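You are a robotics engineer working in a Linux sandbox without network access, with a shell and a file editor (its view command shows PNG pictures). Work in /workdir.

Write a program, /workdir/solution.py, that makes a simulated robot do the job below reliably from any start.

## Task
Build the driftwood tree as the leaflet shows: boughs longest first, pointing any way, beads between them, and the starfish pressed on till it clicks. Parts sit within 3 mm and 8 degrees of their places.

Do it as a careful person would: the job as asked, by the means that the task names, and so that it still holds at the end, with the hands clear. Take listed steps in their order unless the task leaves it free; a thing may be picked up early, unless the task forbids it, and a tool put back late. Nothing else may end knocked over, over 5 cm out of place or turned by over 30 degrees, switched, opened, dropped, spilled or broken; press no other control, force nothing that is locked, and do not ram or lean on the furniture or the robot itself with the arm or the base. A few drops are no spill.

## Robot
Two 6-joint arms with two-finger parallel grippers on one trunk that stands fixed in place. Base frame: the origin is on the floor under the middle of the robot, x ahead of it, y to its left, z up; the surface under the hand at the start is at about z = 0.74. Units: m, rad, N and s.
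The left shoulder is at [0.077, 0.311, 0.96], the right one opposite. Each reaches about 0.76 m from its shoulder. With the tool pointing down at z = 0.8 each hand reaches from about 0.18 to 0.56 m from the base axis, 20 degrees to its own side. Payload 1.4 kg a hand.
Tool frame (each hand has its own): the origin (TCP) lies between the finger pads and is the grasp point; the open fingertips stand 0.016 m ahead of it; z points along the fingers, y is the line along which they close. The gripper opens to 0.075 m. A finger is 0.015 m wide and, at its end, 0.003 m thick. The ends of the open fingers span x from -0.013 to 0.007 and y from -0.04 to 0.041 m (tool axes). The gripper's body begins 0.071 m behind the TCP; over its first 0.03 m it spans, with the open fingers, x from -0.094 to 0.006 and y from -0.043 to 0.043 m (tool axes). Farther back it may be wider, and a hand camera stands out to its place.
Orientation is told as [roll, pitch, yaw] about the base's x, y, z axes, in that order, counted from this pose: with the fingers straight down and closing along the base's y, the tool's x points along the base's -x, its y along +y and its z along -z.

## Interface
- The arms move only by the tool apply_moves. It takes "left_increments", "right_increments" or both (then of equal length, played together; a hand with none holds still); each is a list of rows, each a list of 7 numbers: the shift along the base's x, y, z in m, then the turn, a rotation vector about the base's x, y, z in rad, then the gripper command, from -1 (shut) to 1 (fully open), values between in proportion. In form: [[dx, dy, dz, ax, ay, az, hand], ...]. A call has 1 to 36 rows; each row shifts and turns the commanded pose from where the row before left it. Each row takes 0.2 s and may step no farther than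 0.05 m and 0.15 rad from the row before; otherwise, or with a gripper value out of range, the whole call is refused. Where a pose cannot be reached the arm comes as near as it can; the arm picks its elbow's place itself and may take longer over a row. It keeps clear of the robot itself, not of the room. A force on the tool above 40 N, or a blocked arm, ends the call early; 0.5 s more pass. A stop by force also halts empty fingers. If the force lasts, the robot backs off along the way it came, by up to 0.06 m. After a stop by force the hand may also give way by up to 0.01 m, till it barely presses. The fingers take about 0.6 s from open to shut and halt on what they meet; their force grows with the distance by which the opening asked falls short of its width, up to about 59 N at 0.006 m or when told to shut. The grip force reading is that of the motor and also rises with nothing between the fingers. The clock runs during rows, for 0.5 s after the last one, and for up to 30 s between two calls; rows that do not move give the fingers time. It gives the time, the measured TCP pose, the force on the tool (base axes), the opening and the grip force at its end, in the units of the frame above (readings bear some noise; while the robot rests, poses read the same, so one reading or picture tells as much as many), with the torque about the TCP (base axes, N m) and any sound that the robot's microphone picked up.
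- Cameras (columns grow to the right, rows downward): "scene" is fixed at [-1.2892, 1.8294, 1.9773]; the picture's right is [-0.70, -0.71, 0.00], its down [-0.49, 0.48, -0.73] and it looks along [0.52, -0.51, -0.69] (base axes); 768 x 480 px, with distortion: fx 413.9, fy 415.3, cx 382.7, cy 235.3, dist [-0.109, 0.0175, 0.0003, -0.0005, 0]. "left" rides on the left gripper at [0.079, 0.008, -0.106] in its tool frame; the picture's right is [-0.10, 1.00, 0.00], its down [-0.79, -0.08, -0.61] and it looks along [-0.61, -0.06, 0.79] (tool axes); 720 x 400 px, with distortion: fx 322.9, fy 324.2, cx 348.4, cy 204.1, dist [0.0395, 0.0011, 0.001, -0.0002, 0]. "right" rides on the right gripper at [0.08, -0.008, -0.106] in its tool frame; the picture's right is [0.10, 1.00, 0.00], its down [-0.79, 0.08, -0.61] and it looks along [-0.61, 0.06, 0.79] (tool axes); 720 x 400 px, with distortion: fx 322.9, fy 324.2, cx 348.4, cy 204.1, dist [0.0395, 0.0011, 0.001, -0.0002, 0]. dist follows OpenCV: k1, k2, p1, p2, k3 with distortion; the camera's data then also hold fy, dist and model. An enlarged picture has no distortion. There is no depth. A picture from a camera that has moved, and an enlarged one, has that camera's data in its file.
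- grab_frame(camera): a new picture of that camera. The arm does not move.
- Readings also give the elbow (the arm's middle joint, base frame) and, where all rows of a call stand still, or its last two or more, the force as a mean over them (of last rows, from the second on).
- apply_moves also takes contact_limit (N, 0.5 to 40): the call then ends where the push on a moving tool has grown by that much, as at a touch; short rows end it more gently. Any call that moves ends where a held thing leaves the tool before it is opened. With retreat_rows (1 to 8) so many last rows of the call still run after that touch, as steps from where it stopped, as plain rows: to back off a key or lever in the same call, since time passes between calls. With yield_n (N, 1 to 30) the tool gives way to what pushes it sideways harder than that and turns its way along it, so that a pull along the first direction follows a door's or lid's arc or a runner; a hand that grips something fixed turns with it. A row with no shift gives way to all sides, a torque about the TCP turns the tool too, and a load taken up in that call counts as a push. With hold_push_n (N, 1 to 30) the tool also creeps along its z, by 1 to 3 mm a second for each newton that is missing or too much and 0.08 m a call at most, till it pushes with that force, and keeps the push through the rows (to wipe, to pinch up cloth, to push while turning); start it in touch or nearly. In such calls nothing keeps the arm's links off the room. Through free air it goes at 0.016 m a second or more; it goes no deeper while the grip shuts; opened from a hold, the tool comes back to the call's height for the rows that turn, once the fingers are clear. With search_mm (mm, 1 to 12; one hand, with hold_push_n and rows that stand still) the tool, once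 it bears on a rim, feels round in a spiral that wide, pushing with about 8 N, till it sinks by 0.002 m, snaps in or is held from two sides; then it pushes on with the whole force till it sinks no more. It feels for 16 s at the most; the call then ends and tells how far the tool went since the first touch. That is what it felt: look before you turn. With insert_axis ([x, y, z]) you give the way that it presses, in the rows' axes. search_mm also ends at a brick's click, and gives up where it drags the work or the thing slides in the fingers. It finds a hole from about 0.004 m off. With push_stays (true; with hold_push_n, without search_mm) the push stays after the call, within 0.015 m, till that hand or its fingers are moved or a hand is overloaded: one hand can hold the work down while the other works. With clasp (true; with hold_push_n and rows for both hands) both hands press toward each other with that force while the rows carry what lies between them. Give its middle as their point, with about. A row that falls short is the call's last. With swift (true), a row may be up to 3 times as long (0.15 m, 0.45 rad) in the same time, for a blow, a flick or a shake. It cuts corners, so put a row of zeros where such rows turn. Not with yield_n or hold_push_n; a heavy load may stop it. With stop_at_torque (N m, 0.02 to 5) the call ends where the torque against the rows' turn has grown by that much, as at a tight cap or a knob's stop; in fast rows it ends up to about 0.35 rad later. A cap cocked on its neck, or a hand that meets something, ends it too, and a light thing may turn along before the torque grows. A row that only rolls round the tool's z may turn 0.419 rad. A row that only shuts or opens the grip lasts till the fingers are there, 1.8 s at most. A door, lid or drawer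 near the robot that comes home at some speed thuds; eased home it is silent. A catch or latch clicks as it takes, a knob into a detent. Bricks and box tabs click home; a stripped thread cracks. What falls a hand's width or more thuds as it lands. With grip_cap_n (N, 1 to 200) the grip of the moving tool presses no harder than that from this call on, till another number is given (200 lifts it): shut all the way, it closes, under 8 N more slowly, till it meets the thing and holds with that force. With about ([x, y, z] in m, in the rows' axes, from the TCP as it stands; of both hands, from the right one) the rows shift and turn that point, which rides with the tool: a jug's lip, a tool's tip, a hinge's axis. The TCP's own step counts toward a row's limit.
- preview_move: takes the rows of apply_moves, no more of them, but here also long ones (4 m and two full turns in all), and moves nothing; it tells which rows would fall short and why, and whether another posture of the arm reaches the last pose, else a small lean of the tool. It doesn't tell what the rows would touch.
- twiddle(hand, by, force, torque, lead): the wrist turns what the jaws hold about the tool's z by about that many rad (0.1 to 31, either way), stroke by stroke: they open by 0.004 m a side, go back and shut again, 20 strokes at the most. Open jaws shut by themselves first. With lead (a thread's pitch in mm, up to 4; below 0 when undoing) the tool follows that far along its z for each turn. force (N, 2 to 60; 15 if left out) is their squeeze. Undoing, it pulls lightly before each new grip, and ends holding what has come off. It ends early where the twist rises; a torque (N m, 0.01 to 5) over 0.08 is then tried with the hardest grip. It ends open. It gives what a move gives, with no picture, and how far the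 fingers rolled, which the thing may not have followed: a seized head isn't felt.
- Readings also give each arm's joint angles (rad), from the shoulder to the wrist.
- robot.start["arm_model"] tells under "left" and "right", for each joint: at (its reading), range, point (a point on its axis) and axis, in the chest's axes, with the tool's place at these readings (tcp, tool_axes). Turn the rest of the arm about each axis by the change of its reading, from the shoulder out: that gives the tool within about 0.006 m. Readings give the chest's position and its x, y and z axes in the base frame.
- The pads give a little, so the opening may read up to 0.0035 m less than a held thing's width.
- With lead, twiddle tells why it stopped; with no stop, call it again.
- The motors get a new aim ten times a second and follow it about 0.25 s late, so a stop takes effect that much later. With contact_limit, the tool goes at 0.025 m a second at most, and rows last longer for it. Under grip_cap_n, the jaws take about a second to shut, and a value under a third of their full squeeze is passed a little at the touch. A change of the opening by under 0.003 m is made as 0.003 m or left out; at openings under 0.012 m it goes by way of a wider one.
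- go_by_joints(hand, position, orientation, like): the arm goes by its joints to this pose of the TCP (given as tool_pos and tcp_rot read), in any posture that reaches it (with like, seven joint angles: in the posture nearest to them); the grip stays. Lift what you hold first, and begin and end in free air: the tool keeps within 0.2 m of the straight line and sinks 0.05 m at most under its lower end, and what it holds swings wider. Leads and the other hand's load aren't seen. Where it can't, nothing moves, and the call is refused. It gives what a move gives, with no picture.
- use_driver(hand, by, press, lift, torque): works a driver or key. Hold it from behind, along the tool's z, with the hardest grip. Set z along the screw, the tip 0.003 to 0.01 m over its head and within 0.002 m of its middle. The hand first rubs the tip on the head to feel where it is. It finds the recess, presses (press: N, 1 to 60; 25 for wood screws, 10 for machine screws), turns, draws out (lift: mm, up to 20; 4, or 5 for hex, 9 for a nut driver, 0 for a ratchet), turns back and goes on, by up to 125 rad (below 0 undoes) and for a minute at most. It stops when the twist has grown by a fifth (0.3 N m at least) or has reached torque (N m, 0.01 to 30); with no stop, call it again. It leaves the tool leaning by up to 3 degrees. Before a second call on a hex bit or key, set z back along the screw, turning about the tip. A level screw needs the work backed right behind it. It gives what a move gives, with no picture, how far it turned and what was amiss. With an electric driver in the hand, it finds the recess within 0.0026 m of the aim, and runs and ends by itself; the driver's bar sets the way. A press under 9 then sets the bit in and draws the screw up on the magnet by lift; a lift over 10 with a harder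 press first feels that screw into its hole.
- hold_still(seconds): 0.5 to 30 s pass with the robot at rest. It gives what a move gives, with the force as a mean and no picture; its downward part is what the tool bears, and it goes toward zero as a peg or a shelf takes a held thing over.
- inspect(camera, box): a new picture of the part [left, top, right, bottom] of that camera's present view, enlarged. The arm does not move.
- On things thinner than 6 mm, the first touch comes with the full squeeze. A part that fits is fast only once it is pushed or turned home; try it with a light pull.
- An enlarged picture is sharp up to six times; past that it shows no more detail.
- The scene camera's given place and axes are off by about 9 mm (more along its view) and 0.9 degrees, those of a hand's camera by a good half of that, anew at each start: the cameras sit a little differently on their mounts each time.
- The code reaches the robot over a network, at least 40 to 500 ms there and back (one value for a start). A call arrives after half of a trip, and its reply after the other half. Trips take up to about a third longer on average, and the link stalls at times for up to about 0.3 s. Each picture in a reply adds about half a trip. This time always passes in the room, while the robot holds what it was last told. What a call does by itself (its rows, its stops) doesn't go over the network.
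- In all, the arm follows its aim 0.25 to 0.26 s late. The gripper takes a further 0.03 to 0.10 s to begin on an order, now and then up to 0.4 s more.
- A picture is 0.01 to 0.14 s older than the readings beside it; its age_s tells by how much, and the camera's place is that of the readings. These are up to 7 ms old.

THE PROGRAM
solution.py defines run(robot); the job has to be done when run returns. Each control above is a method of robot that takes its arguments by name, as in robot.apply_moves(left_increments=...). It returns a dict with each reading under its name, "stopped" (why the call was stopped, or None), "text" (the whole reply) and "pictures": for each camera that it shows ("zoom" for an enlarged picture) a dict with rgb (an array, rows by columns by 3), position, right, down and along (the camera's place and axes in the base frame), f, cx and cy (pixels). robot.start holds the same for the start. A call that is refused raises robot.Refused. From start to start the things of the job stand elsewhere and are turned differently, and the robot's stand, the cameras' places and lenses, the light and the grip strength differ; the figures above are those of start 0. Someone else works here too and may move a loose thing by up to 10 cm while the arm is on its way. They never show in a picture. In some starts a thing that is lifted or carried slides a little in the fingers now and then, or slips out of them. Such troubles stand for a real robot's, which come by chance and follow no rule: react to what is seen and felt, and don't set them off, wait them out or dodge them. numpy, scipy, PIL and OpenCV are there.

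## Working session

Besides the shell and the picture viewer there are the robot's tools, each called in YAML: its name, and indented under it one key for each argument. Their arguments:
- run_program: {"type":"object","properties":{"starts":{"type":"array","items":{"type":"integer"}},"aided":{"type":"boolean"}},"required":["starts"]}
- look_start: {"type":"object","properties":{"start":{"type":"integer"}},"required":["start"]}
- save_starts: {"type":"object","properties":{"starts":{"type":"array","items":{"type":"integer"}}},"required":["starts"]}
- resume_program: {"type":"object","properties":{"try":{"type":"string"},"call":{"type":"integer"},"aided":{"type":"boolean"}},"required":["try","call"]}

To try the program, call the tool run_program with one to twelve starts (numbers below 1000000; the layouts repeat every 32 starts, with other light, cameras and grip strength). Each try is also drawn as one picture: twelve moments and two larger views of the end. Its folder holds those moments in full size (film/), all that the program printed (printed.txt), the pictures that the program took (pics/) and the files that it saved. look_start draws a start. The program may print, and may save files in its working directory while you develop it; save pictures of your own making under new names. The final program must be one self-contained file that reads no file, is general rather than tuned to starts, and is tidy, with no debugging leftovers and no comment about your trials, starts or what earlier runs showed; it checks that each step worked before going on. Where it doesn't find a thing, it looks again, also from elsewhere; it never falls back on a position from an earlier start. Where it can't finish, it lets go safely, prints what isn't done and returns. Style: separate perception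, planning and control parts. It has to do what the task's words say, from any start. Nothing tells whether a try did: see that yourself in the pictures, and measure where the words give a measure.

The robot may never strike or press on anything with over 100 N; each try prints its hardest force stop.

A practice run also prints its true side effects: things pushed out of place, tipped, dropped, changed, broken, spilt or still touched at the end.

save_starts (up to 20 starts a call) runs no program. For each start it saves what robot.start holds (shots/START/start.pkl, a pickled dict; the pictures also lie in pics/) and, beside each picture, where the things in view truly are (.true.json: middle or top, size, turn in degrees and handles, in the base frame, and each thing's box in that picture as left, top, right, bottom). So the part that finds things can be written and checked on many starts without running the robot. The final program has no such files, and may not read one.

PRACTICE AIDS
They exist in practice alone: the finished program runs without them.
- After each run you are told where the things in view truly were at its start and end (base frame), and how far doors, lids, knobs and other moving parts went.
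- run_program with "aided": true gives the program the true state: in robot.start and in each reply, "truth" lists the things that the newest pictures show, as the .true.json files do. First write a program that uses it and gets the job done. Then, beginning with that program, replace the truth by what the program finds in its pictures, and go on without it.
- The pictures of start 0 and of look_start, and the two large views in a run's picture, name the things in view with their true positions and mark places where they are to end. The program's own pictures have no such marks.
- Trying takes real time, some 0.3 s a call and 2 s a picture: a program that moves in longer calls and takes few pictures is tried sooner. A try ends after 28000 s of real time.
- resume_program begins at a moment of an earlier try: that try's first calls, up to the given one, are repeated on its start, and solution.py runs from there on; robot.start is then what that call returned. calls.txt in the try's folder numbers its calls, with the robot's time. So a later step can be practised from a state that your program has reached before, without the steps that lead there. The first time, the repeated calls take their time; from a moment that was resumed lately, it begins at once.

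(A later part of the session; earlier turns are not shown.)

```bash
cd /workdir; cat src/a_base.py src/b_views.py
```

```text
"""Builds the driftwood tree with a two-armed robot.

One hand takes a part and threads it on the rod while the other hand's camera watches from the side.
A part that cannot be taken to the rod as it lies is first laid down elsewhere.
Sections: constants, geometry, perception, planning, control, the job. Units: m, rad, N.
"""
import collections
import functools
import itertools
from dataclasses import dataclass, field, replace

import cv2
import numpy as np
from scipy import ndimage, optimize
from scipy.sparse import csgraph
from scipy.spatial.transform import Rotation

# ======================================================================================
# Constants: the kit as its leaflet lists it, and the hand
# ======================================================================================

DEG = np.pi / 180
UP = np.array([0.0, 0.0, 1.0])
SIDES = ("left", "right")

WORK_MIDDLE = np.array([0.46, 0.05, 0.75])  # the part of the table that the hands can reach
WORK_HALF = (0.28, 0.65)
TABLE_Z = 0.740
BOARD_Z = 0.748
STONE_Z = 0.770
STONE_RADIUS = 0.074
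ROD_TOP = 0.985
ROD_RADIUS = 0.003
ROD_CONE = 0.006
ROD_FLAT = 0.001
HOLE_RADIUS = 0.0037
BEAD_RADIUS = 0.012
BEAD_HEIGHT = 0.012
BOUGH_WIDTH = 0.024
BOUGH_HEIGHT = 0.014
BOUGH_LENGTHS = (0.200, 0.181, 0.162, 0.143, 0.124, 0.105, 0.086, 0.067)
BEAD_COLOURS = ("teal", "teal", "teal", "green", "green", "white", "white")
ORDER = [kind for colour in (*BEAD_COLOURS, "star") for kind in ("bough", colour)]

# The starfish's frame: its origin is the star's middle, z points away from the socket, x stands on the star's faces.
STAR_RADIUS = 0.0345
STAR_NOTCH = 0.013
STAR_TIP_WIDTH = 0.006
STAR_THICKNESS = 0.005
STAR_EDGES = (0.0, 0.003)  # between these two depths along x lies the rounded rim that shows as its outline
STAR_SHOULDER = 0.012  # the height of the side arms' upper edges
STAR_GRIP = np.array([0.0, 0.0, -0.026])  # between the ends of the two lower arms
SOCKET_RADIUS = 0.012
SOCKET_MOUTH = -0.037
SOCKET_SHOULDER = -0.018

FULL_OPENING = 0.075
FINGER_LENGTH = 0.087
FINGERTIP = np.array([0.006, 0.0, 0.016])  # the corner of a finger's end that faces the hand's camera
FINGERTIP_HALF_THICKNESS = 0.0012


class Setback(Exception):
    """A step has not worked."""


# ======================================================================================
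# Geometry
# ======================================================================================

def unit(vector):
    return vector / np.linalg.norm(vector, axis=-1, keepdims=True)


def turn(rotation_vector):
    return cv2.Rodrigues(np.asarray(rotation_vector, float))[0]


def turn_between(start, end):
    """The rotation vector, in the base's axes, that takes the axes `start` to the axes `end`."""
    return Rotation.from_matrix(end @ start.T).as_rotvec()


def wrap(angle, period=2 * np.pi):
    return (angle + period / 2) % period - period / 2


def level(heading):
    """The level unit vector that points this way."""
    return np.array([np.cos(heading), np.sin(heading), 0.0])


def bearing(vector):
    return np.arctan2(vector[1], vector[0])


def angle_about(axis, start, end):
    start, end = start - axis * (axis @ start), end - axis * (axis @ end)
    return np.arctan2(axis @ np.cross(start, end), start @ end)


FINGERS_DOWN = np.diag([-1.0, 1.0, -1.0])


def tool_axes(heading, pitch, roll=0.0):
    """Tool axes with the camera looking along `heading` and the fingers raised forward from straight down."""
    return turn([0, 0, heading]) @ turn([roll, 0, 0]) @ turn([0, -pitch, 0]) @ FINGERS_DOWN


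@dataclass(frozen=True)
class Pose:
    p: np.ndarray
    R: np.ndarray

    @staticmethod
    def placing(point, place, axes):
        """The pose with these axes that brings `point` of its own frame to `place`."""
        return Pose(place - axes @ point, axes)

    def __matmul__(self, other):
        if isinstance(other, Pose):
            return Pose(self @ other.p, self.R @ other.R)
        return np.asarray(other) @ self.R.T + self.p

    def inverse(self):
        return Pose(-self.R.T @ self.p, self.R.T)

    def local(self, points):
        return (np.asarray(points) - self.p) @ self.R

    def shifted(self, shift):
        return Pose(self.p + shift, self.R)

    def is_near(self, other, distance, angle):
        return np.linalg.norm(other.p - self.p) < distance and np.linalg.norm(turn_between(self.R, other.R)) < angle

    def way_to(self, goal, step, angle):
        """Evenly spaced poses up to and including `goal`."""
        shift, spin = goal.p - self.p, turn_between(self.R, goal.R)
        count = int(max(np.linalg.norm(shift) / step, np.linalg.norm(spin) / angle)) + 1
        return [Pose(self.p + shift * k, turn(spin * k) @ self.R) for k in np.arange(1, count + 1) / count]


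def corners(centre, half):
    """The eight corners of an upright box."""
    return centre + np.array(list(itertools.product((-1, 1), repeat=3))) * half


def block(start, end, radius, bottom, top):
    """An obstacle: all between two heights that lies within `radius` of a level line."""
    return np.array([*start[:2], *end[:2], radius, bottom, top])


def shrunk(blocks, by):
    return np.asarray(blocks) + [0, 0, 0, 0, -by, by, -by]


TRUNK = [block([0.065, -0.42], [0.065, 0.42], 0.1, 0.0, 0.843),  # with the room that the robot keeps round it
         *(block([0.06, y], [0.06, y], 0.06, 0.0, 1.0) for y in (0.3, -0.3))]


def row_of_balls(start, end, radius, spacing):
    count = int(np.linalg.norm(np.subtract(end, start)) / spacing) + 2
    return np.column_stack([np.linspace(start, end, count), np.full(count, radius)])


def read_pose(reply, side):
    axes = Rotation.from_euler("xyz", reply[side + "_tcp_rot"]).as_matrix() @ FINGERS_DOWN
    return Pose(np.array(reply[side + "_tool_pos"], float), axes)


def picture_pose(picture):
    axes = Rotation.from_matrix(np.column_stack([picture["right"], picture["down"], picture["along"]]))
    return Pose(np.array(picture["position"], float), axes.as_matrix())


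class Arm:
    """One arm's kinematics, and the errors that lie between its readings and its true pose."""

    JOINTS = [0, 1, 3, 4, 5, 6]
    MIDDLE = np.array([0.0, 0.3, 1.3, 1.0, np.pi / 2, 0.0])
    LEAST_BEND = 33 * DEG  # of the elbow; the readings of a straighter arm cannot be trusted
    STIFFNESS = np.array([80.0, 80.0, 80.0, 11.0, 11.0, 11.0])  # N m per radian by which a joint lags its aim
    DROOP = 0.016  # of a wrist joint that bears the whole hand; the readings do not show it
    ERROR_SPREAD = np.r_[np.array([0.5, 1.4, 1.4, 2.0, 1.0, 1.5]) * DEG,  # the joints' offsets
                         np.full(3, 0.5 * DEG), 0.006, 0.004, 0.006,  # the camera's turn and shift on its mount
                         0.004, 0.008, 0.007, 0.007, 0.007, 0.005,  # the joints' gains
                         0.008, 0.004, 0.003, 0.003, 0.01]  # the shoulder's shift and lean

    def __init__(self, start, side):
        model, chest = start["arm_model"][side], np.array(start["chest position"])
        self.side = side
        self.at = np.array(model["at"])[self.JOINTS]
        self.limits = np.array(model["range"])[self.JOINTS]
        self.points = np.array(model["point"])[self.JOINTS] + chest
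        self.axes = unit(np.array(model["axis"])[self.JOINTS])
        self.tool = Pose(np.array(model["tcp"]) + chest, Rotation.from_matrix(np.array(model["tool_axes"]).T).as_matrix())
        self.shoulder = self.points[0]
        self.wrist = self.points[5] + self.axes[5] * (self.axes[5] @ (self.points[4] - self.points[5]))
        self.wrist_in_tool = self.tool.local(self.wrist)
        picture = start["pictures"][side]
        self.told_mount = read_pose(start, side).inverse() @ picture_pose(picture)
        self.lens = np.array([picture["f"], picture["cx"], picture["cy"]])
        self.frame_size = np.array(picture["rgb"].shape[1::-1])
        self.errors = np.zeros(len(self.ERROR_SPREAD))

    @property
    def mount(self):
        return Pose(self.told_mount.p + self.errors[9:12], turn(self.errors[6:9]) @ self.told_mount.R)

    @property
    def misplacement(self):
        """Takes the arm from where it is told to stand to where it truly does."""
        return Pose.placing(self.shoulder, self.shoulder + self.errors[18:21], turn([*self.errors[21:], 0]))

    def chain(self, joints):
        """The tool's pose and the places of the joints at these joint angles."""
        shift, axes, places = np.zeros(3), np.eye(3), []
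        for point, axis, angle in zip(self.points, self.axes, joints - self.at):
            places.append(axes @ point + shift)
            axes = axes @ turn(axis * angle)
            shift = places[-1] - axes @ point
        return Pose(shift, axes) @ self.tool, np.array(places)

    def joints_at(self, pose):
        """The joint angles for this pose of the tool, limits aside; None if it is too far away."""
        motion = pose @ self.tool.inverse()
        change = np.zeros(6)
        wrist = motion @ self.wrist - self.shoulder
        change[0] = angle_about(self.axes[0], self.wrist - self.shoulder, wrist)
        back = turn(-self.axes[0] * change[0])
        wrist, spin, hinge = back @ wrist + self.shoulder, back @ motion.R, self.axes[1]
        sense = np.sign(self.axes[4] @ np.cross(hinge, self.axes[5]))
        pitch = angle_about(hinge, self.axes[4], sense * np.cross(hinge, spin @ self.axes[5]))
        span = wrist - turn(hinge * pitch) @ (self.wrist - self.points[3]) - self.points[1]
        upper, fore = self.points[2] - self.points[1], self.points[3] - self.points[2]
        cosine = (span @ span - upper @ upper - fore @ fore) / (2 * np.linalg.norm(upper) * np.linalg.norm(fore))
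        if abs(cosine) >= 1:
            return None
        change[2] = np.arccos(cosine) - angle_about(hinge, upper, fore)
        change[1] = angle_about(hinge, upper + turn(hinge * change[2]) @ fore, span)
        change[3] = pitch - change[1] - change[2]
        spin = turn(-hinge * pitch) @ spin
        change[4] = angle_about(self.axes[4], self.axes[5], spin @ self.axes[5])
        spin = turn(-self.axes[4] * change[4]) @ spin
        change[5] = angle_about(self.axes[5], self.axes[4], spin @ self.axes[4])
        middle = self.limits.mean(1)
        return middle + wrap(self.at + change - middle)

    def slack(self, pose):
        """How far the nearest joint is from its end when the tool truly has this pose."""
        joints = self.joints_at(self.misplacement.inverse() @ pose)
        if joints is None:
            return -1.0
        joints = joints - self.offsets(joints)
        return min(np.min(joints - self.limits[:, 0]), np.min(self.limits[:, 1] - joints), joints[2] - self.LEAST_BEND)

    def offsets(self, joints):
        pitch = np.pi - joints[1:4].sum()
        load = np.array([0, 0, 0, np.sin(pitch) * np.sin(joints[4]), np.cos(pitch) * np.cos(joints[4]), 0])
        return self.errors[:6] + self.errors[12:18] * (joints - self.MIDDLE) + self.DROOP * load

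    def lag_under(self, joints, force):
        """By how much the joints have to be aimed past their places for the tool to push with this force."""
        levers = np.array([self.chain(joints + change)[0].p - self.chain(joints)[0].p for change in 1e-4 * np.eye(6)]) / 1e-4
        return levers @ force / self.STIFFNESS

    def _offset(self, pose, joints, offsets):
        return self.chain(joints + offsets)[0] @ self.chain(joints)[0].inverse() @ pose

    def true_pose(self, reading, joints):
        return self.misplacement @ self._offset(reading, joints, self.offsets(joints))

    def reading_at(self, pose):
        """What the arm reads when the tool truly has this pose."""
        pose = self.misplacement.inverse() @ pose
        joints = self.joints_at(pose)
        return pose if joints is None else self._offset(pose, joints, -self.offsets(joints - self.offsets(joints)))

    def aimed(self, target, heading, elevation, distance, below=16 * DEG):
        """The tool pose whose camera looks down on `target`, which shows `below` its line of sight."""
        sight = self.mount.R[:, 2]
        pitch = np.pi / 2 - elevation - np.arctan2(-sight[0], sight[2]) + below
        place = target - distance * (level(heading) * np.cos(elevation) - UP * np.sin(elevation))
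        return Pose.placing(self.mount.p, place, tool_axes(heading, pitch))


# ======================================================================================
# Perception: pictures, and what is found in them
# ======================================================================================

def blurred(image, sigma):
    return cv2.GaussianBlur(image, (0, 0), sigma)


def peak_offset(values):
    """Where the parabola through three neighbouring values peaks, counted from the middle one."""
    before, middle, after = values
    return float(np.clip((after - before) / max(2 * (2 * middle - before - after), 1e-9), -0.5, 0.5))


def finger_outline(opening, sense):
    """The corners of one finger in the tool's frame."""
    end, root = FINGERTIP[2], FINGERTIP[2] - FINGER_LENGTH
    points = np.array([[x, y, end] for x in (0.005, -0.006) for y in (0.0, 0.003)]
                      + [[x, y, root] for x in (0.008, -0.078) for y in (0.0, 0.031)])
    return (points + [0, opening / 2, 0]) * [1, sense, 1]


class View:
    """An undistorted picture of a hand's camera, with the best estimate of where it was taken from."""

    def __init__(self, picture, arm, joints, opening):
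        self.rgb = np.asarray(picture["rgb"])
        self.f, self.centre = picture["f"], np.array([picture["cx"], picture["cy"]])
        self.arm, self.joints, self.opening = arm, joints, opening
        self.reading = picture_pose(picture) @ arm.told_mount.inverse()
        self.update()

    def update(self):
        self.tool = self.arm.true_pose(self.reading, self.joints)
        self.camera = self.tool @ self.arm.mount

    def project(self, points):
        local = self.camera.local(points)
        return local[..., :2] / np.maximum(local[..., 2:], 1e-3) * self.f + self.centre

    def rays(self, pixels):
        flat = (np.asarray(pixels, float) - self.centre) / self.f
        return unit(np.concatenate([flat, np.ones_like(flat[..., :1])], -1)) @ self.camera.R.T

    def on_plane(self, pixels, point, normal=UP):
        rays = self.rays(pixels)
        return self.camera.p + rays * ((point - self.camera.p) @ normal / (rays @ normal))[..., None]

    def grain(self, point, normal=UP):
        """The length of a pixel, the long way, on a surface through `point`."""
        sight = point - self.camera.p
        return (sight @ sight) / max(abs(sight @ normal), 1e-6) / self.f

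    def tones(self):
        """The logarithms of the colours, whose differences do not depend on the exposure."""
        return np.log(self.rgb.astype(np.float32) + 8)

    def covered(self, solids):
        """Which pixels these convex solids, each given by its corners, take up."""
        mask = np.zeros(self.rgb.shape[:2], np.uint8)
        for solid in solids:
            outline = cv2.convexHull(np.clip(self.project(solid), -3e4, 3e4).round().astype(np.int32))
            cv2.fillConvexPoly(mask, outline, 1)
        return mask > 0

    def own_hand(self):
        body = corners(np.array([-0.043, 0, -0.09]), [0.052, 0.075, 0.021])
        return [self.tool @ solid for solid in (finger_outline(self.opening, 1), finger_outline(self.opening, -1), body)]


class Sheet:
    """A view redrawn to scale on a rectangle in space, whose rows follow one another along `down`."""

    def __init__(self, view, centre, down, right, half, step, hidden=None):
        self.centre, self.down, self.right, self.step = centre, down, right, step
        self.middle = np.round(np.array(half) / step).astype(int)
        self.u, self.v = (np.arange(-count, count + 1) * step for count in self.middle)
        self.points = centre + self.u[:, None, None] * down + self.v[None, :, None] * right
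        pixels = view.project(self.points).astype(np.float32)
        tones, excess = view.tones(), step * view.f / np.linalg.norm(centre - view.camera.p)
        self.tones = cv2.remap(blurred(tones, 0.4 * excess) if excess > 1.5 else tones, pixels, None,
                               cv2.INTER_LINEAR, borderMode=cv2.BORDER_REPLICATE)
        clear = ~view.covered(view.own_hand() if hidden is None else hidden)
        self.seen = cv2.remap(clear.astype(np.uint8), pixels, None, cv2.INTER_NEAREST) > 0

    @staticmethod
    def flat(view, centre, half, step, heading=0.0):
        return Sheet(view, centre, level(heading), level(heading + np.pi / 2), half, step)

    def place(self, row, column):
        return self.centre + ((row - self.middle[0]) * self.down + (column - self.middle[1]) * self.right) * self.step

    def well_seen(self, margin):
        """Where all within `margin` is in plain sight."""
        return cv2.distanceTransform(np.pad(self.seen, 1).astype(np.uint8), cv2.DIST_L2, 3)[1:-1, 1:-1] * self.step > margin

    def peaks(self, response, threshold, spacing):
        """The local maxima of a response, as (row, column) between the pixels."""
        highest = ndimage.maximum_filter(response, int(spacing / self.step) | 1)
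        found = np.argwhere(((response == highest) & (response > threshold))[1:-1, 1:-1]) + 1
        return [(i + peak_offset(response[i - 1:i + 2, j]), j + peak_offset(response[i, j - 1:j + 2])) for i, j in found]


def find_fingertips(views):
    """The pixels of the two open fingertips in whole pictures taken before different backgrounds."""
    tones = [blurred(view.tones(), 0.5) for view in views]
    warmth = [1.4 * image[..., 0] - image[..., 2] - 0.4 * np.median(image[:len(image) // 3, :, 0]) for image in tones]
    backdrop = np.max(warmth, 0).astype(np.float32)
    view, zoom, tips = views[0], 4, []
    for sense in (-1, 1):
        expected = view.project(view.tool @ (FINGERTIP + [0, sense * view.opening / 2, 0])).round().astype(int)
        left, top = expected - [45, 65]
        window = cv2.resize(backdrop[top:top + 150, left:left + 90], None, fx=zoom, fy=zoom, interpolation=cv2.INTER_CUBIC)
        dark = window < (np.percentile(window[-10 * zoom:], 30) + np.median(window[:50 * zoom])) / 2
        labels = cv2.connectedComponents(dark.astype(np.uint8))[1]
        rooted = labels[-1][labels[-1] > 0]
        if not len(rooted):
            raise Setback("a fingertip is not to be seen")
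        rows, columns = np.nonzero(labels == np.bincount(rooted).argmax())
        end = rows < rows.min() + 2 * zoom
        tips.append((np.array([columns[end].mean(), rows.min() - 0.5]) + 0.5) / zoom - 0.5 + [left, top])
    return np.array(tips)


def find_stone(views):
    """The middle of the stand's stone: a grey patch with warm-coloured table all round it."""
    step, scores = 0.004, []
    radius = np.hypot(*np.mgrid[-25:26, -25:26]) * step
    for view in views:
        sheet = Sheet.flat(view, np.array([0.45, 0.0, STONE_Z - 0.01]), (0.32, 0.55), step)
        seen = sheet.seen.astype(np.float32)
        warmth = (sheet.tones[..., 0] - sheet.tones[..., 2]) * seen
        means, shares = [], []
        for area in (radius < 0.055, (radius > 0.082) & (radius < 0.1)):
            kernel = (area / area.sum()).astype(np.float32)
            shares.append(cv2.filter2D(seen, -1, kernel, borderType=cv2.BORDER_CONSTANT))
            means.append(cv2.filter2D(warmth, -1, kernel, borderType=cv2.BORDER_CONSTANT) / np.maximum(shares[-1], 1e-3))
        scores.append(np.where(np.minimum(*shares) > 0.55, means[1] - means[0], 0.0))
    scores = np.array(scores)
    score = blurred(scores.sum(0) / (np.count_nonzero(scores, axis=0) + 1), 2)
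    best = np.unravel_index(score.argmax(), score.shape)
    return sheet.place(*best) if score[best] > 0.12 else None


@dataclass(eq=False)
class Mark:
    """The hole of a bead or of a bough, as one view shows it. A spot that may be one has no kind."""
    view: View
    pixel: np.ndarray
    kind: str

    def place(self, floor=BOARD_Z):
        return self.view.on_plane(self.pixel, UP * (floor + height_of(self.kind)))

    def miss(self, points):
        """How far its line of sight passes from these points."""
        return np.linalg.norm(np.cross(self.view.rays(self.pixel), points - self.view.camera.p), axis=-1)


def height_of(kind):
    return {"bough": BOUGH_HEIGHT, "rod": ROD_TOP - BOARD_Z}.get(kind, BEAD_HEIGHT)


def brightness(tones):
    """What is overexposed is brighter than it shows."""
    return tones.max(2) + np.interp(tones.min(2), np.log([200, 263]), [0, 0.3]).astype(np.float32)


def hole_response(sheet):
    """How much darker each spot is than the darkest point of a hole's rim round it."""
    value = blurred(brightness(sheet.tones), 0.0013 / sheet.step)
    rim = [np.round(level(angle)[:2] * 0.0065 / sheet.step).astype(int) for angle in np.arange(12) * 30 * DEG]
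    response = np.min([np.roll(value, shift, (0, 1)) for shift in rim], 0) - value
    return np.where(sheet.well_seen(0.008), response, 0)


def hole_middle(sheet, row, column):
    """The middle of the dark spot at this pixel."""
    reach = int(0.0075 / sheet.step)
    i, j = int(round(row)), int(round(column))
    value = brightness(sheet.tones[i - reach:i + reach + 1, j - reach:j + reach + 1])
    offsets = np.mgrid[-reach:reach + 1, -reach:reach + 1]
    radius = np.hypot(*offsets) * sheet.step
    rim, pit = np.percentile(value[radius > 0.0055], 30), np.percentile(value[radius < 0.003], 70)
    weight = np.clip((rim - value) / max(rim - pit, 0.05) * 2 - 0.5, 0, 1) * (radius < 0.006) + 1e-9
    return sheet.place(*(np.array([i, j]) + (offsets * weight).sum((1, 2)) / weight.sum()))


def kind_at(view, place, darkness):
    """What lies round a spot that is so dark: a bead of some colour or a bough. None unless that is plain to see."""
    sheet = Sheet.flat(view, place, (0.032, 0.032), 0.001)
    radius = np.hypot(*np.meshgrid(sheet.u, sheet.v))
    rim = sheet.tones[(radius > 0.0055) & (radius < 0.0085)]
    red, green, blue = own = np.median(rim, 0)
    if red - green < -0.16:
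        return "green" if green - blue > 0.1 else "teal"
    far, near = sheet.seen & (radius > 0.024), sheet.well_seen(0.002) & (radius > 0.008) & (radius < 0.024)
    if far.sum() < 400 or near.sum() < 700:
        return None
    ground = np.median(sheet.tones[far], 0)
    if red - blue > ground[0] - ground[2]:
        return None
    along, across = np.gradient(blurred(sheet.tones.mean(2), 1.0))
    edges = (along + 1j * across)[near]
    straightness = abs(np.sum(edges ** 2)) / np.sum(abs(edges) ** 2)
    if straightness > 0.6:
        return "bough" if darkness > 0.38 and own.mean() < ground.mean() + 0.3 else None
    is_even = np.ptp(np.percentile(rim.mean(1), [10, 90])) < 0.15
    return "white" if is_even and own.mean() > ground.mean() and red - blue < 0.15 else None


def find_marks(view, centre=WORK_MIDDLE, half=WORK_HALF):
    sheet = Sheet.flat(view, np.array([*centre[:2], BOARD_Z + BOUGH_HEIGHT]), half, 0.001)
    response, marks = hole_response(sheet), []
    for row, column in sheet.peaks(response, 0.09, 0.02):
        place, darkness = hole_middle(sheet, row, column), response[round(row), round(column)]
        elevation = np.arcsin(unit(view.camera.p - place)[2])
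        if elevation > 14 * DEG and view.grain(place) < 0.0028:
            is_plain = elevation > 22 * DEG and darkness > 0.22
            marks.append(Mark(view, view.project(place), kind_at(view, place, darkness) if is_plain else None))
    return marks


class RodSight:
    """The rod's two edges as one view shows them between two heights, sought within `reach` of `guess`."""

    STEP = 0.0002

    def __init__(self, view, guess, low, high, reach):
        self.view, self.high = view, high
        self.sight = unit((guess - view.camera.p) * [1, 1, 0])
        self.right = np.cross(self.sight, UP)
        self.top = np.array([guess[0], guess[1], high])
        sheet = Sheet(view, self.top - UP * (high - low) / 2, -UP, self.right, ((high - low) / 2, reach + 0.008), self.STEP)
        edges, seen = self._edges(sheet, 0.001)[::5], sheet.well_seen(0.0006)[::5]
        drops = (sheet.u[::5] - sheet.u[0]) / self.STEP
        leans = np.arange(-4, 5) * 0.3 * DEG
        scores = []
        for lean in leans:
            columns = np.clip(np.arange(len(sheet.v)) + np.round(lean * drops).astype(int)[:, None], 0, len(sheet.v) - 1)
            weights = np.take_along_axis(seen, columns, 1)
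            profile = (np.take_along_axis(edges, columns, 1) * weights).sum(0) / (weights.sum(0) + 4)
            scores.append(self._paired(profile) * (1 - 0.1 * (lean / leans[-1]) ** 2))
        scores = np.where(abs(sheet.v) <= reach, scores, 0)
        row, column = np.unravel_index(scores.argmax(), scores.shape)
        self.offsets, self.scores = sheet.v, scores.max(0)
        self.score, self.lean = scores[row, column], leans[row]
        self.offset = sheet.v[column] + self.STEP * (peak_offset(scores[row, column - 1:column + 2]) if self.score > 0 else 0)

    @staticmethod
    def _edges(sheet, smoothing):
        slope = np.gradient(cv2.GaussianBlur(sheet.tones, (0, 0), sigmaX=0.8, sigmaY=smoothing / sheet.step), axis=1)
        colour = slope[..., 0] - slope[..., 2]
        strength = np.hypot(slope.mean(2), 1.5 * colour)
        return strength / (strength + 0.04)

    def _paired(self, edges):
        """How strong the weaker of two edges a rod's width apart is, less what lies outside them."""
        inner, outer = round(ROD_RADIUS / self.STEP), round((ROD_RADIUS + 0.0014) / self.STEP)
        sides = [np.roll(edges, sense * inner, -1) - 0.6 * np.roll(edges, sense * outer, -1) for sense in (1, -1)]
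        return 0.6 * np.minimum(*sides) + 0.2 * sum(sides)

    @property
    def found(self):
        return self.score > 0.2

    def point(self, height):
        """Where the rod's axis seems to be at this height."""
        return self.top + self.right * (self.offset + self.lean * (self.high - height)) + UP * (height - self.high)

    def foot(self, low):
        """The height down to which the rod is bare, sought above `low`."""
        half = (self.high - low) / 2
        sheet = Sheet(self.view, self.point(low + half), unit(self.right * self.lean - UP), self.right, (half, 0.006), self.STEP)
        paired = self._paired(self._edges(sheet, 0.0006))[:, sheet.middle[1] - 1:sheet.middle[1] + 2].max(1)
        return self.high - self.STEP * np.cumsum(paired - 0.4 * self.score).argmax()


def bough_heading(views, hole):
    """Roughly the way that a bough's edges and grain run near its hole."""
    total = 0j
    for view in views:
        sheet = Sheet.flat(view, hole, (0.035, 0.035), 0.001)
        along, across = np.gradient(blurred(sheet.tones.mean(2), 1.2))
        radius = np.hypot(*np.meshgrid(sheet.u, sheet.v))
        total += np.sum((along + 1j * across)[sheet.well_seen(0.003) & (radius > 0.007) & (radius < 0.03)] ** 2)
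    return wrap(np.angle(total) / 2 + np.pi / 2, np.pi)


def bough_reaches(view, hole, heading, others):
    """How far a bough reaches from its hole, for each end in sight. It is streaked, and greyer than the ground."""
    sheet = Sheet.flat(view, hole, (0.125, 0.03), 0.001, heading)
    seen = sheet.well_seen(0.0015)
    for other in others:
        seen &= np.linalg.norm((sheet.points - other)[..., :2], axis=2) > BEAD_RADIUS + 0.004
    band = abs(sheet.v) < 0.019
    usable = seen[:, band].mean(1) > 0.85
    middle = usable & (abs(sheet.u) < 0.028) & (abs(sheet.u) > 0.006)
    if middle.sum() < 15:
        return []
    slope = np.gradient(cv2.GaussianBlur(sheet.tones.mean(2), (0, 0), sigmaX=0.8, sigmaY=1.5), axis=1)
    slope = np.where(seen, slope, 0)[:, band]
    streaks = np.minimum(np.maximum(slope, 0).sum(1), np.maximum(-slope, 0).sum(1))
    warmth = cv2.blur(sheet.tones[..., 0] - sheet.tones[..., 2], (9, 3))
    grey = np.minimum(warmth[:, :10].max(1), warmth[:, -10:].max(1)) - warmth[:, abs(sheet.v) < 0.01].min(1)
    grey_share = np.clip((np.median(grey[middle]) - 0.06) * 5, 0, 0.5)
    profile = ((1 - grey_share) * np.clip(streaks / np.median(streaks[middle]), 0, 1)
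               + grey_share * np.clip(grey / max(np.median(grey[middle]), 0.05), 0, 1))
    evidence, eye, reaches = np.where(usable, profile - 0.48, -0.01), view.camera.p - hole, []
    for sense in (1, -1):
        outward = slice(sheet.middle[0], None, sense)
        end = int(np.cumsum(evidence[outward]).argmax())
        if 25 < end < 118 and usable[outward][end - 4:end + 7].all():
            reach, toward = end * sheet.step, sense * eye @ level(heading)
            reaches.append(reach + 0.0015 - max(toward - reach, 0) * 0.6 * BOUGH_HEIGHT / eye[2])
    return reaches
```

```bash
cd /workdir; cat src/b_vheld.py src/b_wstar.py src/c_calib.py
```

```text
def facing_sheet(view, centre, half, step):
    """An upright patch of a view, square to the line of sight."""
    sight = unit(centre - view.camera.p)
    right = unit(np.cross(sight, UP))
    return Sheet(view, centre, np.cross(sight, right), right, half, step, hidden=[])


def mean_over(image, area):
    return cv2.filter2D(image, -1, (area / area.sum()).astype(np.float32), borderType=cv2.BORDER_REPLICATE)


def best_pixel(view, sheet, response, reach, threshold):
    """Where a response is highest within `reach` of the sheet's middle; None if it stays under the threshold."""
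    response = response * (np.hypot(*np.meshgrid(sheet.v, sheet.u)) < reach)
    'L' in globals() and L('    score %.2f / %.2f' % (response.max(), threshold))  # DEV
    if response.max() < threshold:
        return None
    return view.project(sheet.place(*np.unravel_index(response.argmax(), response.shape)))


def find_rod_tip(view, guess, reach, shaft):
    """The pixel of the rod's tip near `guess`, by the outline of its cone and of so much of its shaft; or None."""
    sheet = facing_sheet(view, guess, (reach + shaft + ROD_CONE, reach + 0.005), 0.0002)
    squash = np.sqrt(1 - unit(guess - view.camera.p)[2] ** 2)
    along, across = np.gradient(blurred(sheet.tones, 0.9), axis=(0, 1))
    count = round((shaft + ROD_CONE) * squash / sheet.step)
    down, right = np.mgrid[-count:count + 1, -25:26] * sheet.step
    down /= squash
    width = np.interp(down, [0, ROD_CONE], [ROD_FLAT, ROD_RADIUS])
    sides = []
    for sense in (1, -1):
        parts = []
        for low, high, slope in ((0.0, ROD_CONE, (ROD_RADIUS - ROD_FLAT) / ROD_CONE), (ROD_CONE, np.inf, 0.0)):
            change = across - sense * slope * along
            strength = np.hypot(change.mean(2), 1.5 * (change[..., 0] - change[..., 2]))
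            strength /= strength + 0.04
            on, beside = (mean_over(strength, (down >= low) & (down < high) & (abs(sense * right - width - gap) < 0.00015)) for gap in (0, 0.0012))
            parts.append(on - beside)
        beyond = mean_over(strength, (down < 0.001) & (down > -0.003) & (abs(sense * right - ROD_RADIUS) < 0.00015))
        sides.append((parts[0] + parts[1]) / 2 - 0.3 * beyond)
    expected = np.interp(np.hypot(*np.meshgrid(sheet.v, sheet.u)), [0.004, 0.007], [0.12, 0])  # there a faint outline will do
    return best_pixel(view, sheet, 0.6 * np.minimum(*sides) + 0.2 * sum(sides) + expected, reach, 0.3)


def find_slanted_hole(view, guess, reach):
    """The pixel of a hole near `guess` that is seen at a low angle: a dark oval in an even face; or None."""
    sheet = facing_sheet(view, guess, (reach + 0.005, reach + 0.007), 0.0002)
    tones = np.dstack([sheet.tones.max(2), np.ptp(sheet.tones, axis=2)])  # brightness and colourfulness
    down, right = np.mgrid[-20:21, -30:31] * sheet.step
    steepness = abs(unit(view.camera.p - guess)[2])
    response = np.zeros(sheet.seen.shape)
    for squash, slant in itertools.product(np.maximum(steepness + np.array([-0.08, 0.0, 0.1]), 0.08), (-0.1, 0.0, 0.1)):
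        high = down - slant * right
        core, inner, near, far = (np.hypot(right / (HOLE_RADIUS + gap), high / max(HOLE_RADIUS * squash + gap, 1e-4)) < 1 for gap in (-0.001, -0.0002, 0.0002, 0.0009))
        sectors = np.arctan2(high / squash, right) // (60 * DEG) % 6
        rim = np.array([mean_over(tones, far & ~near & (sectors == k)) for k in range(6)])
        pit = np.array([mean_over(tones[..., 0], inner & ~core & (sectors == k)) for k in range(6)])
        response = np.maximum(response, (rim[..., 0] - pit).min(0) - np.ptp(rim, axis=0) @ [0.3, 0.5])
    return best_pixel(view, sheet, response, reach, 0.11)


def solve_offset(measures):
    """The offset that fits these measures, each a direction and the distance along it; None if they are too few or disagree."""
    directions, distances = np.array([each[0] for each in measures]).reshape(-1, 3), np.array([each[1] for each in measures])
    if np.linalg.eigvalsh(directions.T @ directions)[0] < 0.14:
        return None
    offset = np.linalg.lstsq(directions, distances, rcond=None)[0]
    return offset if np.linalg.norm(directions @ offset - distances) < 0.0015 else None


STAR_SHOWN = 0.48  # the least score of a fit that is to be trusted
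STAR_GLIMPSED = 0.41  # and of one that is worth a closer look
STAR_FARTHEST = 0.62  # beyond this lies the leaflet with its drawings


def star_outline(count):
    """Points along the star's ten edges and on its tips, in the plane (y, z), with their outward normals."""
    points, normals = [], []
    for angle in np.arange(5) * 72 * DEG:
        out, across = np.array([np.sin(angle), np.cos(angle)]), np.array([np.cos(angle), -np.sin(angle)])
        for sense in (1, -1):
            notch = STAR_NOTCH * (out * np.cos(36 * DEG) + sense * across * np.sin(36 * DEG))
            end = out * (STAR_RADIUS - 0.003) + sense * across * STAR_TIP_WIDTH / 2
            along = unit(end - notch)
            points += [notch + (end - notch) * share for share in (np.arange(count) + 0.7) / count]
            normals += [sense * np.array([along[1], -along[0]])] * count
        points.append(out * STAR_RADIUS)
        normals.append(out)
    return np.array(points), np.array(normals)


def star_hints(view, centre, half):
    """Places and turns at which the edges in this view run like those of a lying star, the likeliest first."""
    sheet = Sheet.flat(view, np.array([*centre[:2], BOARD_Z + 0.006]), half, 0.001)
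    tones = blurred(sheet.tones, 1.0)
    doubled = sum((along + 1j * across) ** 2 for along, across in map(np.gradient, (tones.mean(2), tones[..., 0] - tones[..., 2])))
    doubled = (doubled / (abs(doubled) + 0.012 ** 2) * sheet.well_seen(0.003))
    facing = [cv2.dilate(blurred((doubled * np.exp(-2j * angle)).real.clip(0).astype(np.float32) ** 3, 1.0), np.ones((4, 4)))[::2, ::2]
              for angle in np.arange(20) * 9 * DEG]
    points, normals = (values[:, 0] + 1j * values[:, 1] for values in star_outline(3))
    scores = []
    for spin in np.exp(1j * np.arange(8) * 9 * DEG):
        scores.append(np.mean([np.roll(facing[round(np.angle(normal) / (9 * DEG)) % 20], (-round(point.real / 0.002), -round(point.imag / 0.002)), (0, 1))
                               for point, normal in zip(points * spin, normals * spin)], 0))
    best = blurred(np.max(scores, 0), 0.7)
    best -= 0.6 * cv2.blur(np.mean(facing, 0), (30, 30))
    found = np.argwhere((best == ndimage.maximum_filter(best, 21)) & (best > 0.2))
    hints = [(best[i, j], sheet.place(2 * i, 2 * j), np.pi / 2 + 9 * DEG * np.argmax([score[i, j] for score in scores])) for i, j in found]
    return sorted(hints, key=lambda hint: -hint[0])


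def lying_star(place, heading, dip=8 * DEG):
    """The pose of a star that lies with its top pointing along `heading`."""
    top = level(heading) * np.cos(dip) - UP * np.sin(dip)
    across = level(heading - np.pi / 2)
    return Pose(place, np.column_stack([np.cross(across, top), across, top]))


class StarFit:
    """Judges poses of the starfish by how well its edges fall on edges in some views."""

    def __init__(self, views):
        self.views = views
        self.images = [np.dstack([blurred(view.tones(), 0.6), ~view.covered(view.own_hand())]).astype(np.float32) for view in views]
        points, normals = star_outline(5)
        bare = (abs(points[:, 0]) > SOCKET_RADIUS + 0.002) | (points[:, 1] > -0.008)
        self.points, self.normals = np.insert(points[bare], 0, 0, 1), np.insert(normals[bare], 0, 0, 1)

    def _edges(self, eye):
        """The edges seen from `eye`, all in the star's frame: points, the normals across them, and weights."""
        far, near = np.outer(STAR_EDGES, [1, 0, 0])[::1 if eye[0] > 0 else -1]
        wall = self.normals @ unit(eye) > 0.15
        toward = unit(eye * [1, 1, 0])
        aside = np.cross(UP, toward)
        flanks = [(sense * aside * SOCKET_RADIUS + UP * z, sense * aside) for sense in (1, -1)
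                  for z in np.linspace(SOCKET_MOUTH + 0.002, SOCKET_SHOULDER - 0.006, 5)]
        ring = [toward * np.cos(angle) + aside * np.sin(angle) for angle in np.arange(-5, 6) * 15 * DEG]
        if eye[2] < SOCKET_MOUTH - 0.1 * np.linalg.norm(eye):
            mouth = [(-ray * (SOCKET_RADIUS - 0.0007) + UP * SOCKET_MOUTH, -ray - UP) for ray in ring]
            mouth += [(sense * ray * ROD_RADIUS + UP * SOCKET_MOUTH, ray) for ray in ring[1::2] for sense in (1, -1)]
        else:
            mouth = [(ray * (SOCKET_RADIUS - 0.0007) + UP * SOCKET_MOUTH, ray - UP) for ray in ring]
        socket = np.array(flanks + mouth)
        points = np.vstack([self.points + near, (self.points + far)[wall], socket[:, 0]])
        normals = np.vstack([self.normals, self.normals[wall], unit(socket[:, 1])])
        return points, normals, np.r_[np.where(wall, 0.6, 1), np.full(wall.sum(), 0.6), np.ones(len(socket))]

    def scores(self, pose, changes, spread):
        """For each change (a shift, then a turn) of `pose`: the share of the edges that show within `spread`."""
        axes = Rotation.from_rotvec(changes[:, 3:]).as_matrix() @ pose.R
        total, weight = 0.0, 0.0
        for view, image in zip(self.views, self.images):
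            points, normals, weights = self._edges(pose.local(view.camera.p))
            sides = np.vstack([points - normals * spread, points + normals * spread])
            pixels = view.project(sides @ axes.transpose(0, 2, 1) + (pose.p + changes[:, None, :3])).astype(np.float32)
            inner, outer = np.split(cv2.remap(image, pixels, None, cv2.INTER_LINEAR), 2, axis=1)
            step, seen = (inner - outer)[..., :3], np.minimum(inner[..., 3], outer[..., 3]) > 0.99
            contrast = np.hypot(step.mean(2), step[..., 0] - step[..., 2])
            total = total + np.where(seen, contrast / (contrast + 0.12), 0.3) @ weights
            weight += weights.sum()
        return total / weight

    def refine(self, pose, shift, angle, spreads):
        """The best pose about `shift` and `angle` from this one, by ever closer random trials, and its score."""
        random, covariance = np.random.default_rng(0), np.diag(np.repeat([shift, angle], 3) ** 2)
        for spread in spreads:
            changes = random.multivariate_normal(np.zeros(6), covariance, 250)
            best = changes[np.argsort(-self.scores(pose, changes, spread))[:25]]
            mean = best.mean(0)
            pose, covariance = Pose(pose.p + mean[:3], turn(mean[3:]) @ pose.R), 0.3 * covariance + 0.7 * best.T @ best / len(best)
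        return pose, self.scores(pose, np.zeros((1, 6)), 0.0008)[0]

    def settle(self, pose):
        return self.refine(pose, 0.002, 5 * DEG, np.geomspace(0.0015, 0.0005, 14))

    def near(self, guess):
        return self.settle(self.refine(guess, 0.003, 7 * DEG, np.geomspace(0.0025, 0.001, 10))[0])

    def from_hint(self, place, heading):
        """Tries the socket in each of the five notches."""
        first = [self.refine(lying_star(place, heading + k * 72 * DEG), 0.003, 10 * DEG, np.geomspace(0.0025, 0.001, 10))
                 for k in range(5)]
        pose = max(first, key=lambda fit: fit[1])[0]
        turned = [Pose(pose.p, pose.R @ turn([k * 72 * DEG, 0, 0])) for k in range(5)]
        return max(map(self.settle, turned), key=lambda fit: fit[1])


def find_star(views, least, centre=WORK_MIDDLE, half=WORK_HALF):
    """The pose of the starfish where it lies, or None."""
    hints = sorted((hint for view in views for hint in star_hints(view, centre, half)[:2]), key=lambda hint: -hint[0])
    tried, best = [], None
    for score, place, heading in hints:
        if score > 0.27 and place[0] < STAR_FARTHEST and len(tried) < 3 and all(np.linalg.norm(place - other) > 0.02 for other in tried):
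            tried.append(place)
            clear = [view for view in views if Sheet.flat(view, place, (0.04, 0.04), 0.005).seen.mean() > 0.85]
            pose, fit = StarFit(sorted(clear, key=lambda view: view.grain(place))[:3]).from_hint(place, heading) if clear else (None, 0)
            if fit > STAR_SHOWN:
                return pose
            if fit > least:
                best, least = pose, fit
    return best


def find_upright_star(view, guess):
    """The pose of the starfish on the rod, sought near the pose `guess`; or None."""
    fit = StarFit([view])
    pose, score = max((fit.near(Pose(guess.p, turn(UP * swing * DEG) @ guess.R)) for swing in (0, -30, 30)), key=lambda result: result[1])
    'L' in globals() and L('  upright %.2f' % score, (pose.p - guess.p) * 1e3, pose.R[2, 2], bearing(pose.R[:, 0]) / DEG)  # DEV
    if score < STAR_SHOWN or pose.R[2, 2] < np.cos(15 * DEG):
        return None
    return Pose(view.on_plane(view.project(pose.p), guess.p, unit((pose.p - view.camera.p) * [1, 1, 0])), turn(UP * bearing(pose.R[:, 0])))


# ======================================================================================
# Perception: the arms' errors, from seeing the same things from many sides
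# ======================================================================================

def crossing(marks, height=None):
    """The point nearest to the marks' lines of sight; at this height if one is given."""
    normal, right = np.zeros((3, 3)), np.zeros(3)
    for mark in marks:
        ray, eye = mark.view.rays(mark.pixel), mark.view.camera.p
        across = (np.eye(3) - np.outer(ray, ray)) * (ray[2] / (eye[2] - BOARD_Z)) ** 2
        normal, right = normal + across, right + across @ eye
    if height is None:
        return np.linalg.solve(normal, right)
    return np.append(np.linalg.solve(normal[:2, :2], right[:2] - normal[:2, 2] * height), height)


def agreed_rod_tip(marks):
    """The place of the rod's tip on which most of these marks of it agree; None if no two of them do."""
    for count in range(len(marks), 1, -1):
        for some in itertools.combinations(marks, count):
            place = crossing(some, ROD_TOP)
            if max(mark.miss(place) for mark in some) < 0.004:
                return place
    return None


def group_marks(marks_by_view, tolerance, shift_limit):
    """Sorts the marks of all views by part. The marks of one view may all be off by the same shift."""
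    groups, places = [], []
    for marks in marks_by_view:
        seen = [mark.place() for mark in marks]
        pairs = {}
        if marks and groups:
            gaps = np.array(seen)[:, None] - np.array([np.mean(group, 0) for group in places])[None]
            gaps[np.array([[mark.kind != group[0].kind for group in groups] for mark in marks])] = 1.0
            shifts = [np.zeros(3)] + [gap for gap in gaps.reshape(-1, 3) if np.linalg.norm(gap) < shift_limit]
            misfits = [np.linalg.norm(gaps - shift, axis=2) for shift in shifts]
            best = int(np.argmin([np.minimum(misfit.min(1), tolerance).sum() + 0.1 * np.linalg.norm(shift)
                                  for misfit, shift in zip(misfits, shifts)]))
            pairs = {i: row.argmin() for i, row in enumerate(misfits[best]) if row.min() < tolerance}
            seen = [place - shifts[best] for place in seen]
        for i, mark in enumerate(marks):
            if i not in pairs:
                pairs[i] = len(groups)
                groups.append([])
                places.append([])
            groups[pairs[i]].append(mark)
            places[pairs[i]].append(seen[i])
    return groups


class Calibration:
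    """Estimates both arms' errors from the holes, the rod and the fingertips that their cameras have shown."""

    def __init__(self, arms):
        self.arms = arms
        self.fingertips = {}  # by side: a view, and the two tips' pixels in it
        self.marks = {}  # by view
        self.groups = []
        self.rod_tips = []

    def add(self, view):
        if view is not None:
            self.marks[view] = [mark for mark in find_marks(view) if mark.kind]

    def _misfits(self, arms, holes):
        """In millimetres, or in what is about as likely as one."""
        misfits = [0.5 * arm.errors / arm.ERROR_SPREAD for arm in arms]
        for arm in arms:
            view, pixels = self.fingertips[arm.side]
            tips = FINGERTIP + np.outer([-1, 1], [0, FULL_OPENING / 2 + FINGERTIP_HALF_THICKNESS, 0])
            misfits.append((view.project(view.tool @ tips) - pixels).ravel())
        for marks in holes:
            place = crossing(marks, BOARD_Z + height_of(marks[0].kind))
            misfits += [(mark.view.project(place) - mark.pixel) * 300 / mark.view.f for mark in marks]
        return np.concatenate(misfits)

    def _solve(self, arms, holes):
        views = {mark.view for marks in holes for mark in marks} | {self.fingertips[arm.side][0] for arm in arms}

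        def misfits(errors):
            for arm, own in zip(arms, errors.reshape(len(arms), -1)):
                if np.any(arm.errors != own):
                    arm.errors = own.copy()
                    for view in views:
                        if view.arm is arm:
                            view.update()
            return self._misfits(arms, holes)

        fit = optimize.least_squares(misfits, np.concatenate([arm.errors for arm in arms]), loss="soft_l1", f_scale=0.7,
                                     x_scale=np.tile(Arm.ERROR_SPREAD, len(arms)), ftol=1e-3, max_nfev=12)
        left_over = misfits(fit.x)
        for view in self.marks:
            view.update()
        return np.median(abs(left_over))

    def fit_mount(self, arm, views):
        self.fingertips[arm.side] = views[0], find_fingertips(views)
        self._solve([arm], [])
        for view in views:
            view.update()

    def fit(self, arms, stages):
        """Each stage groups the marks anew, with its tolerance and shift limit. Gives the typical misfit."""
        by_view = sorted((marks for view, marks in self.marks.items() if view.arm in arms), key=len, reverse=True)
        for tolerance, shift_limit in stages:
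            self.groups = [marks for marks in group_marks(by_view, tolerance, shift_limit) if len(marks) > 1]
            tips = [mark for mark in self.rod_tips if mark.view.arm in arms]
            misfit = self._solve(arms, self.groups + [tips] * (len(tips) > 1))
        return misfit
```

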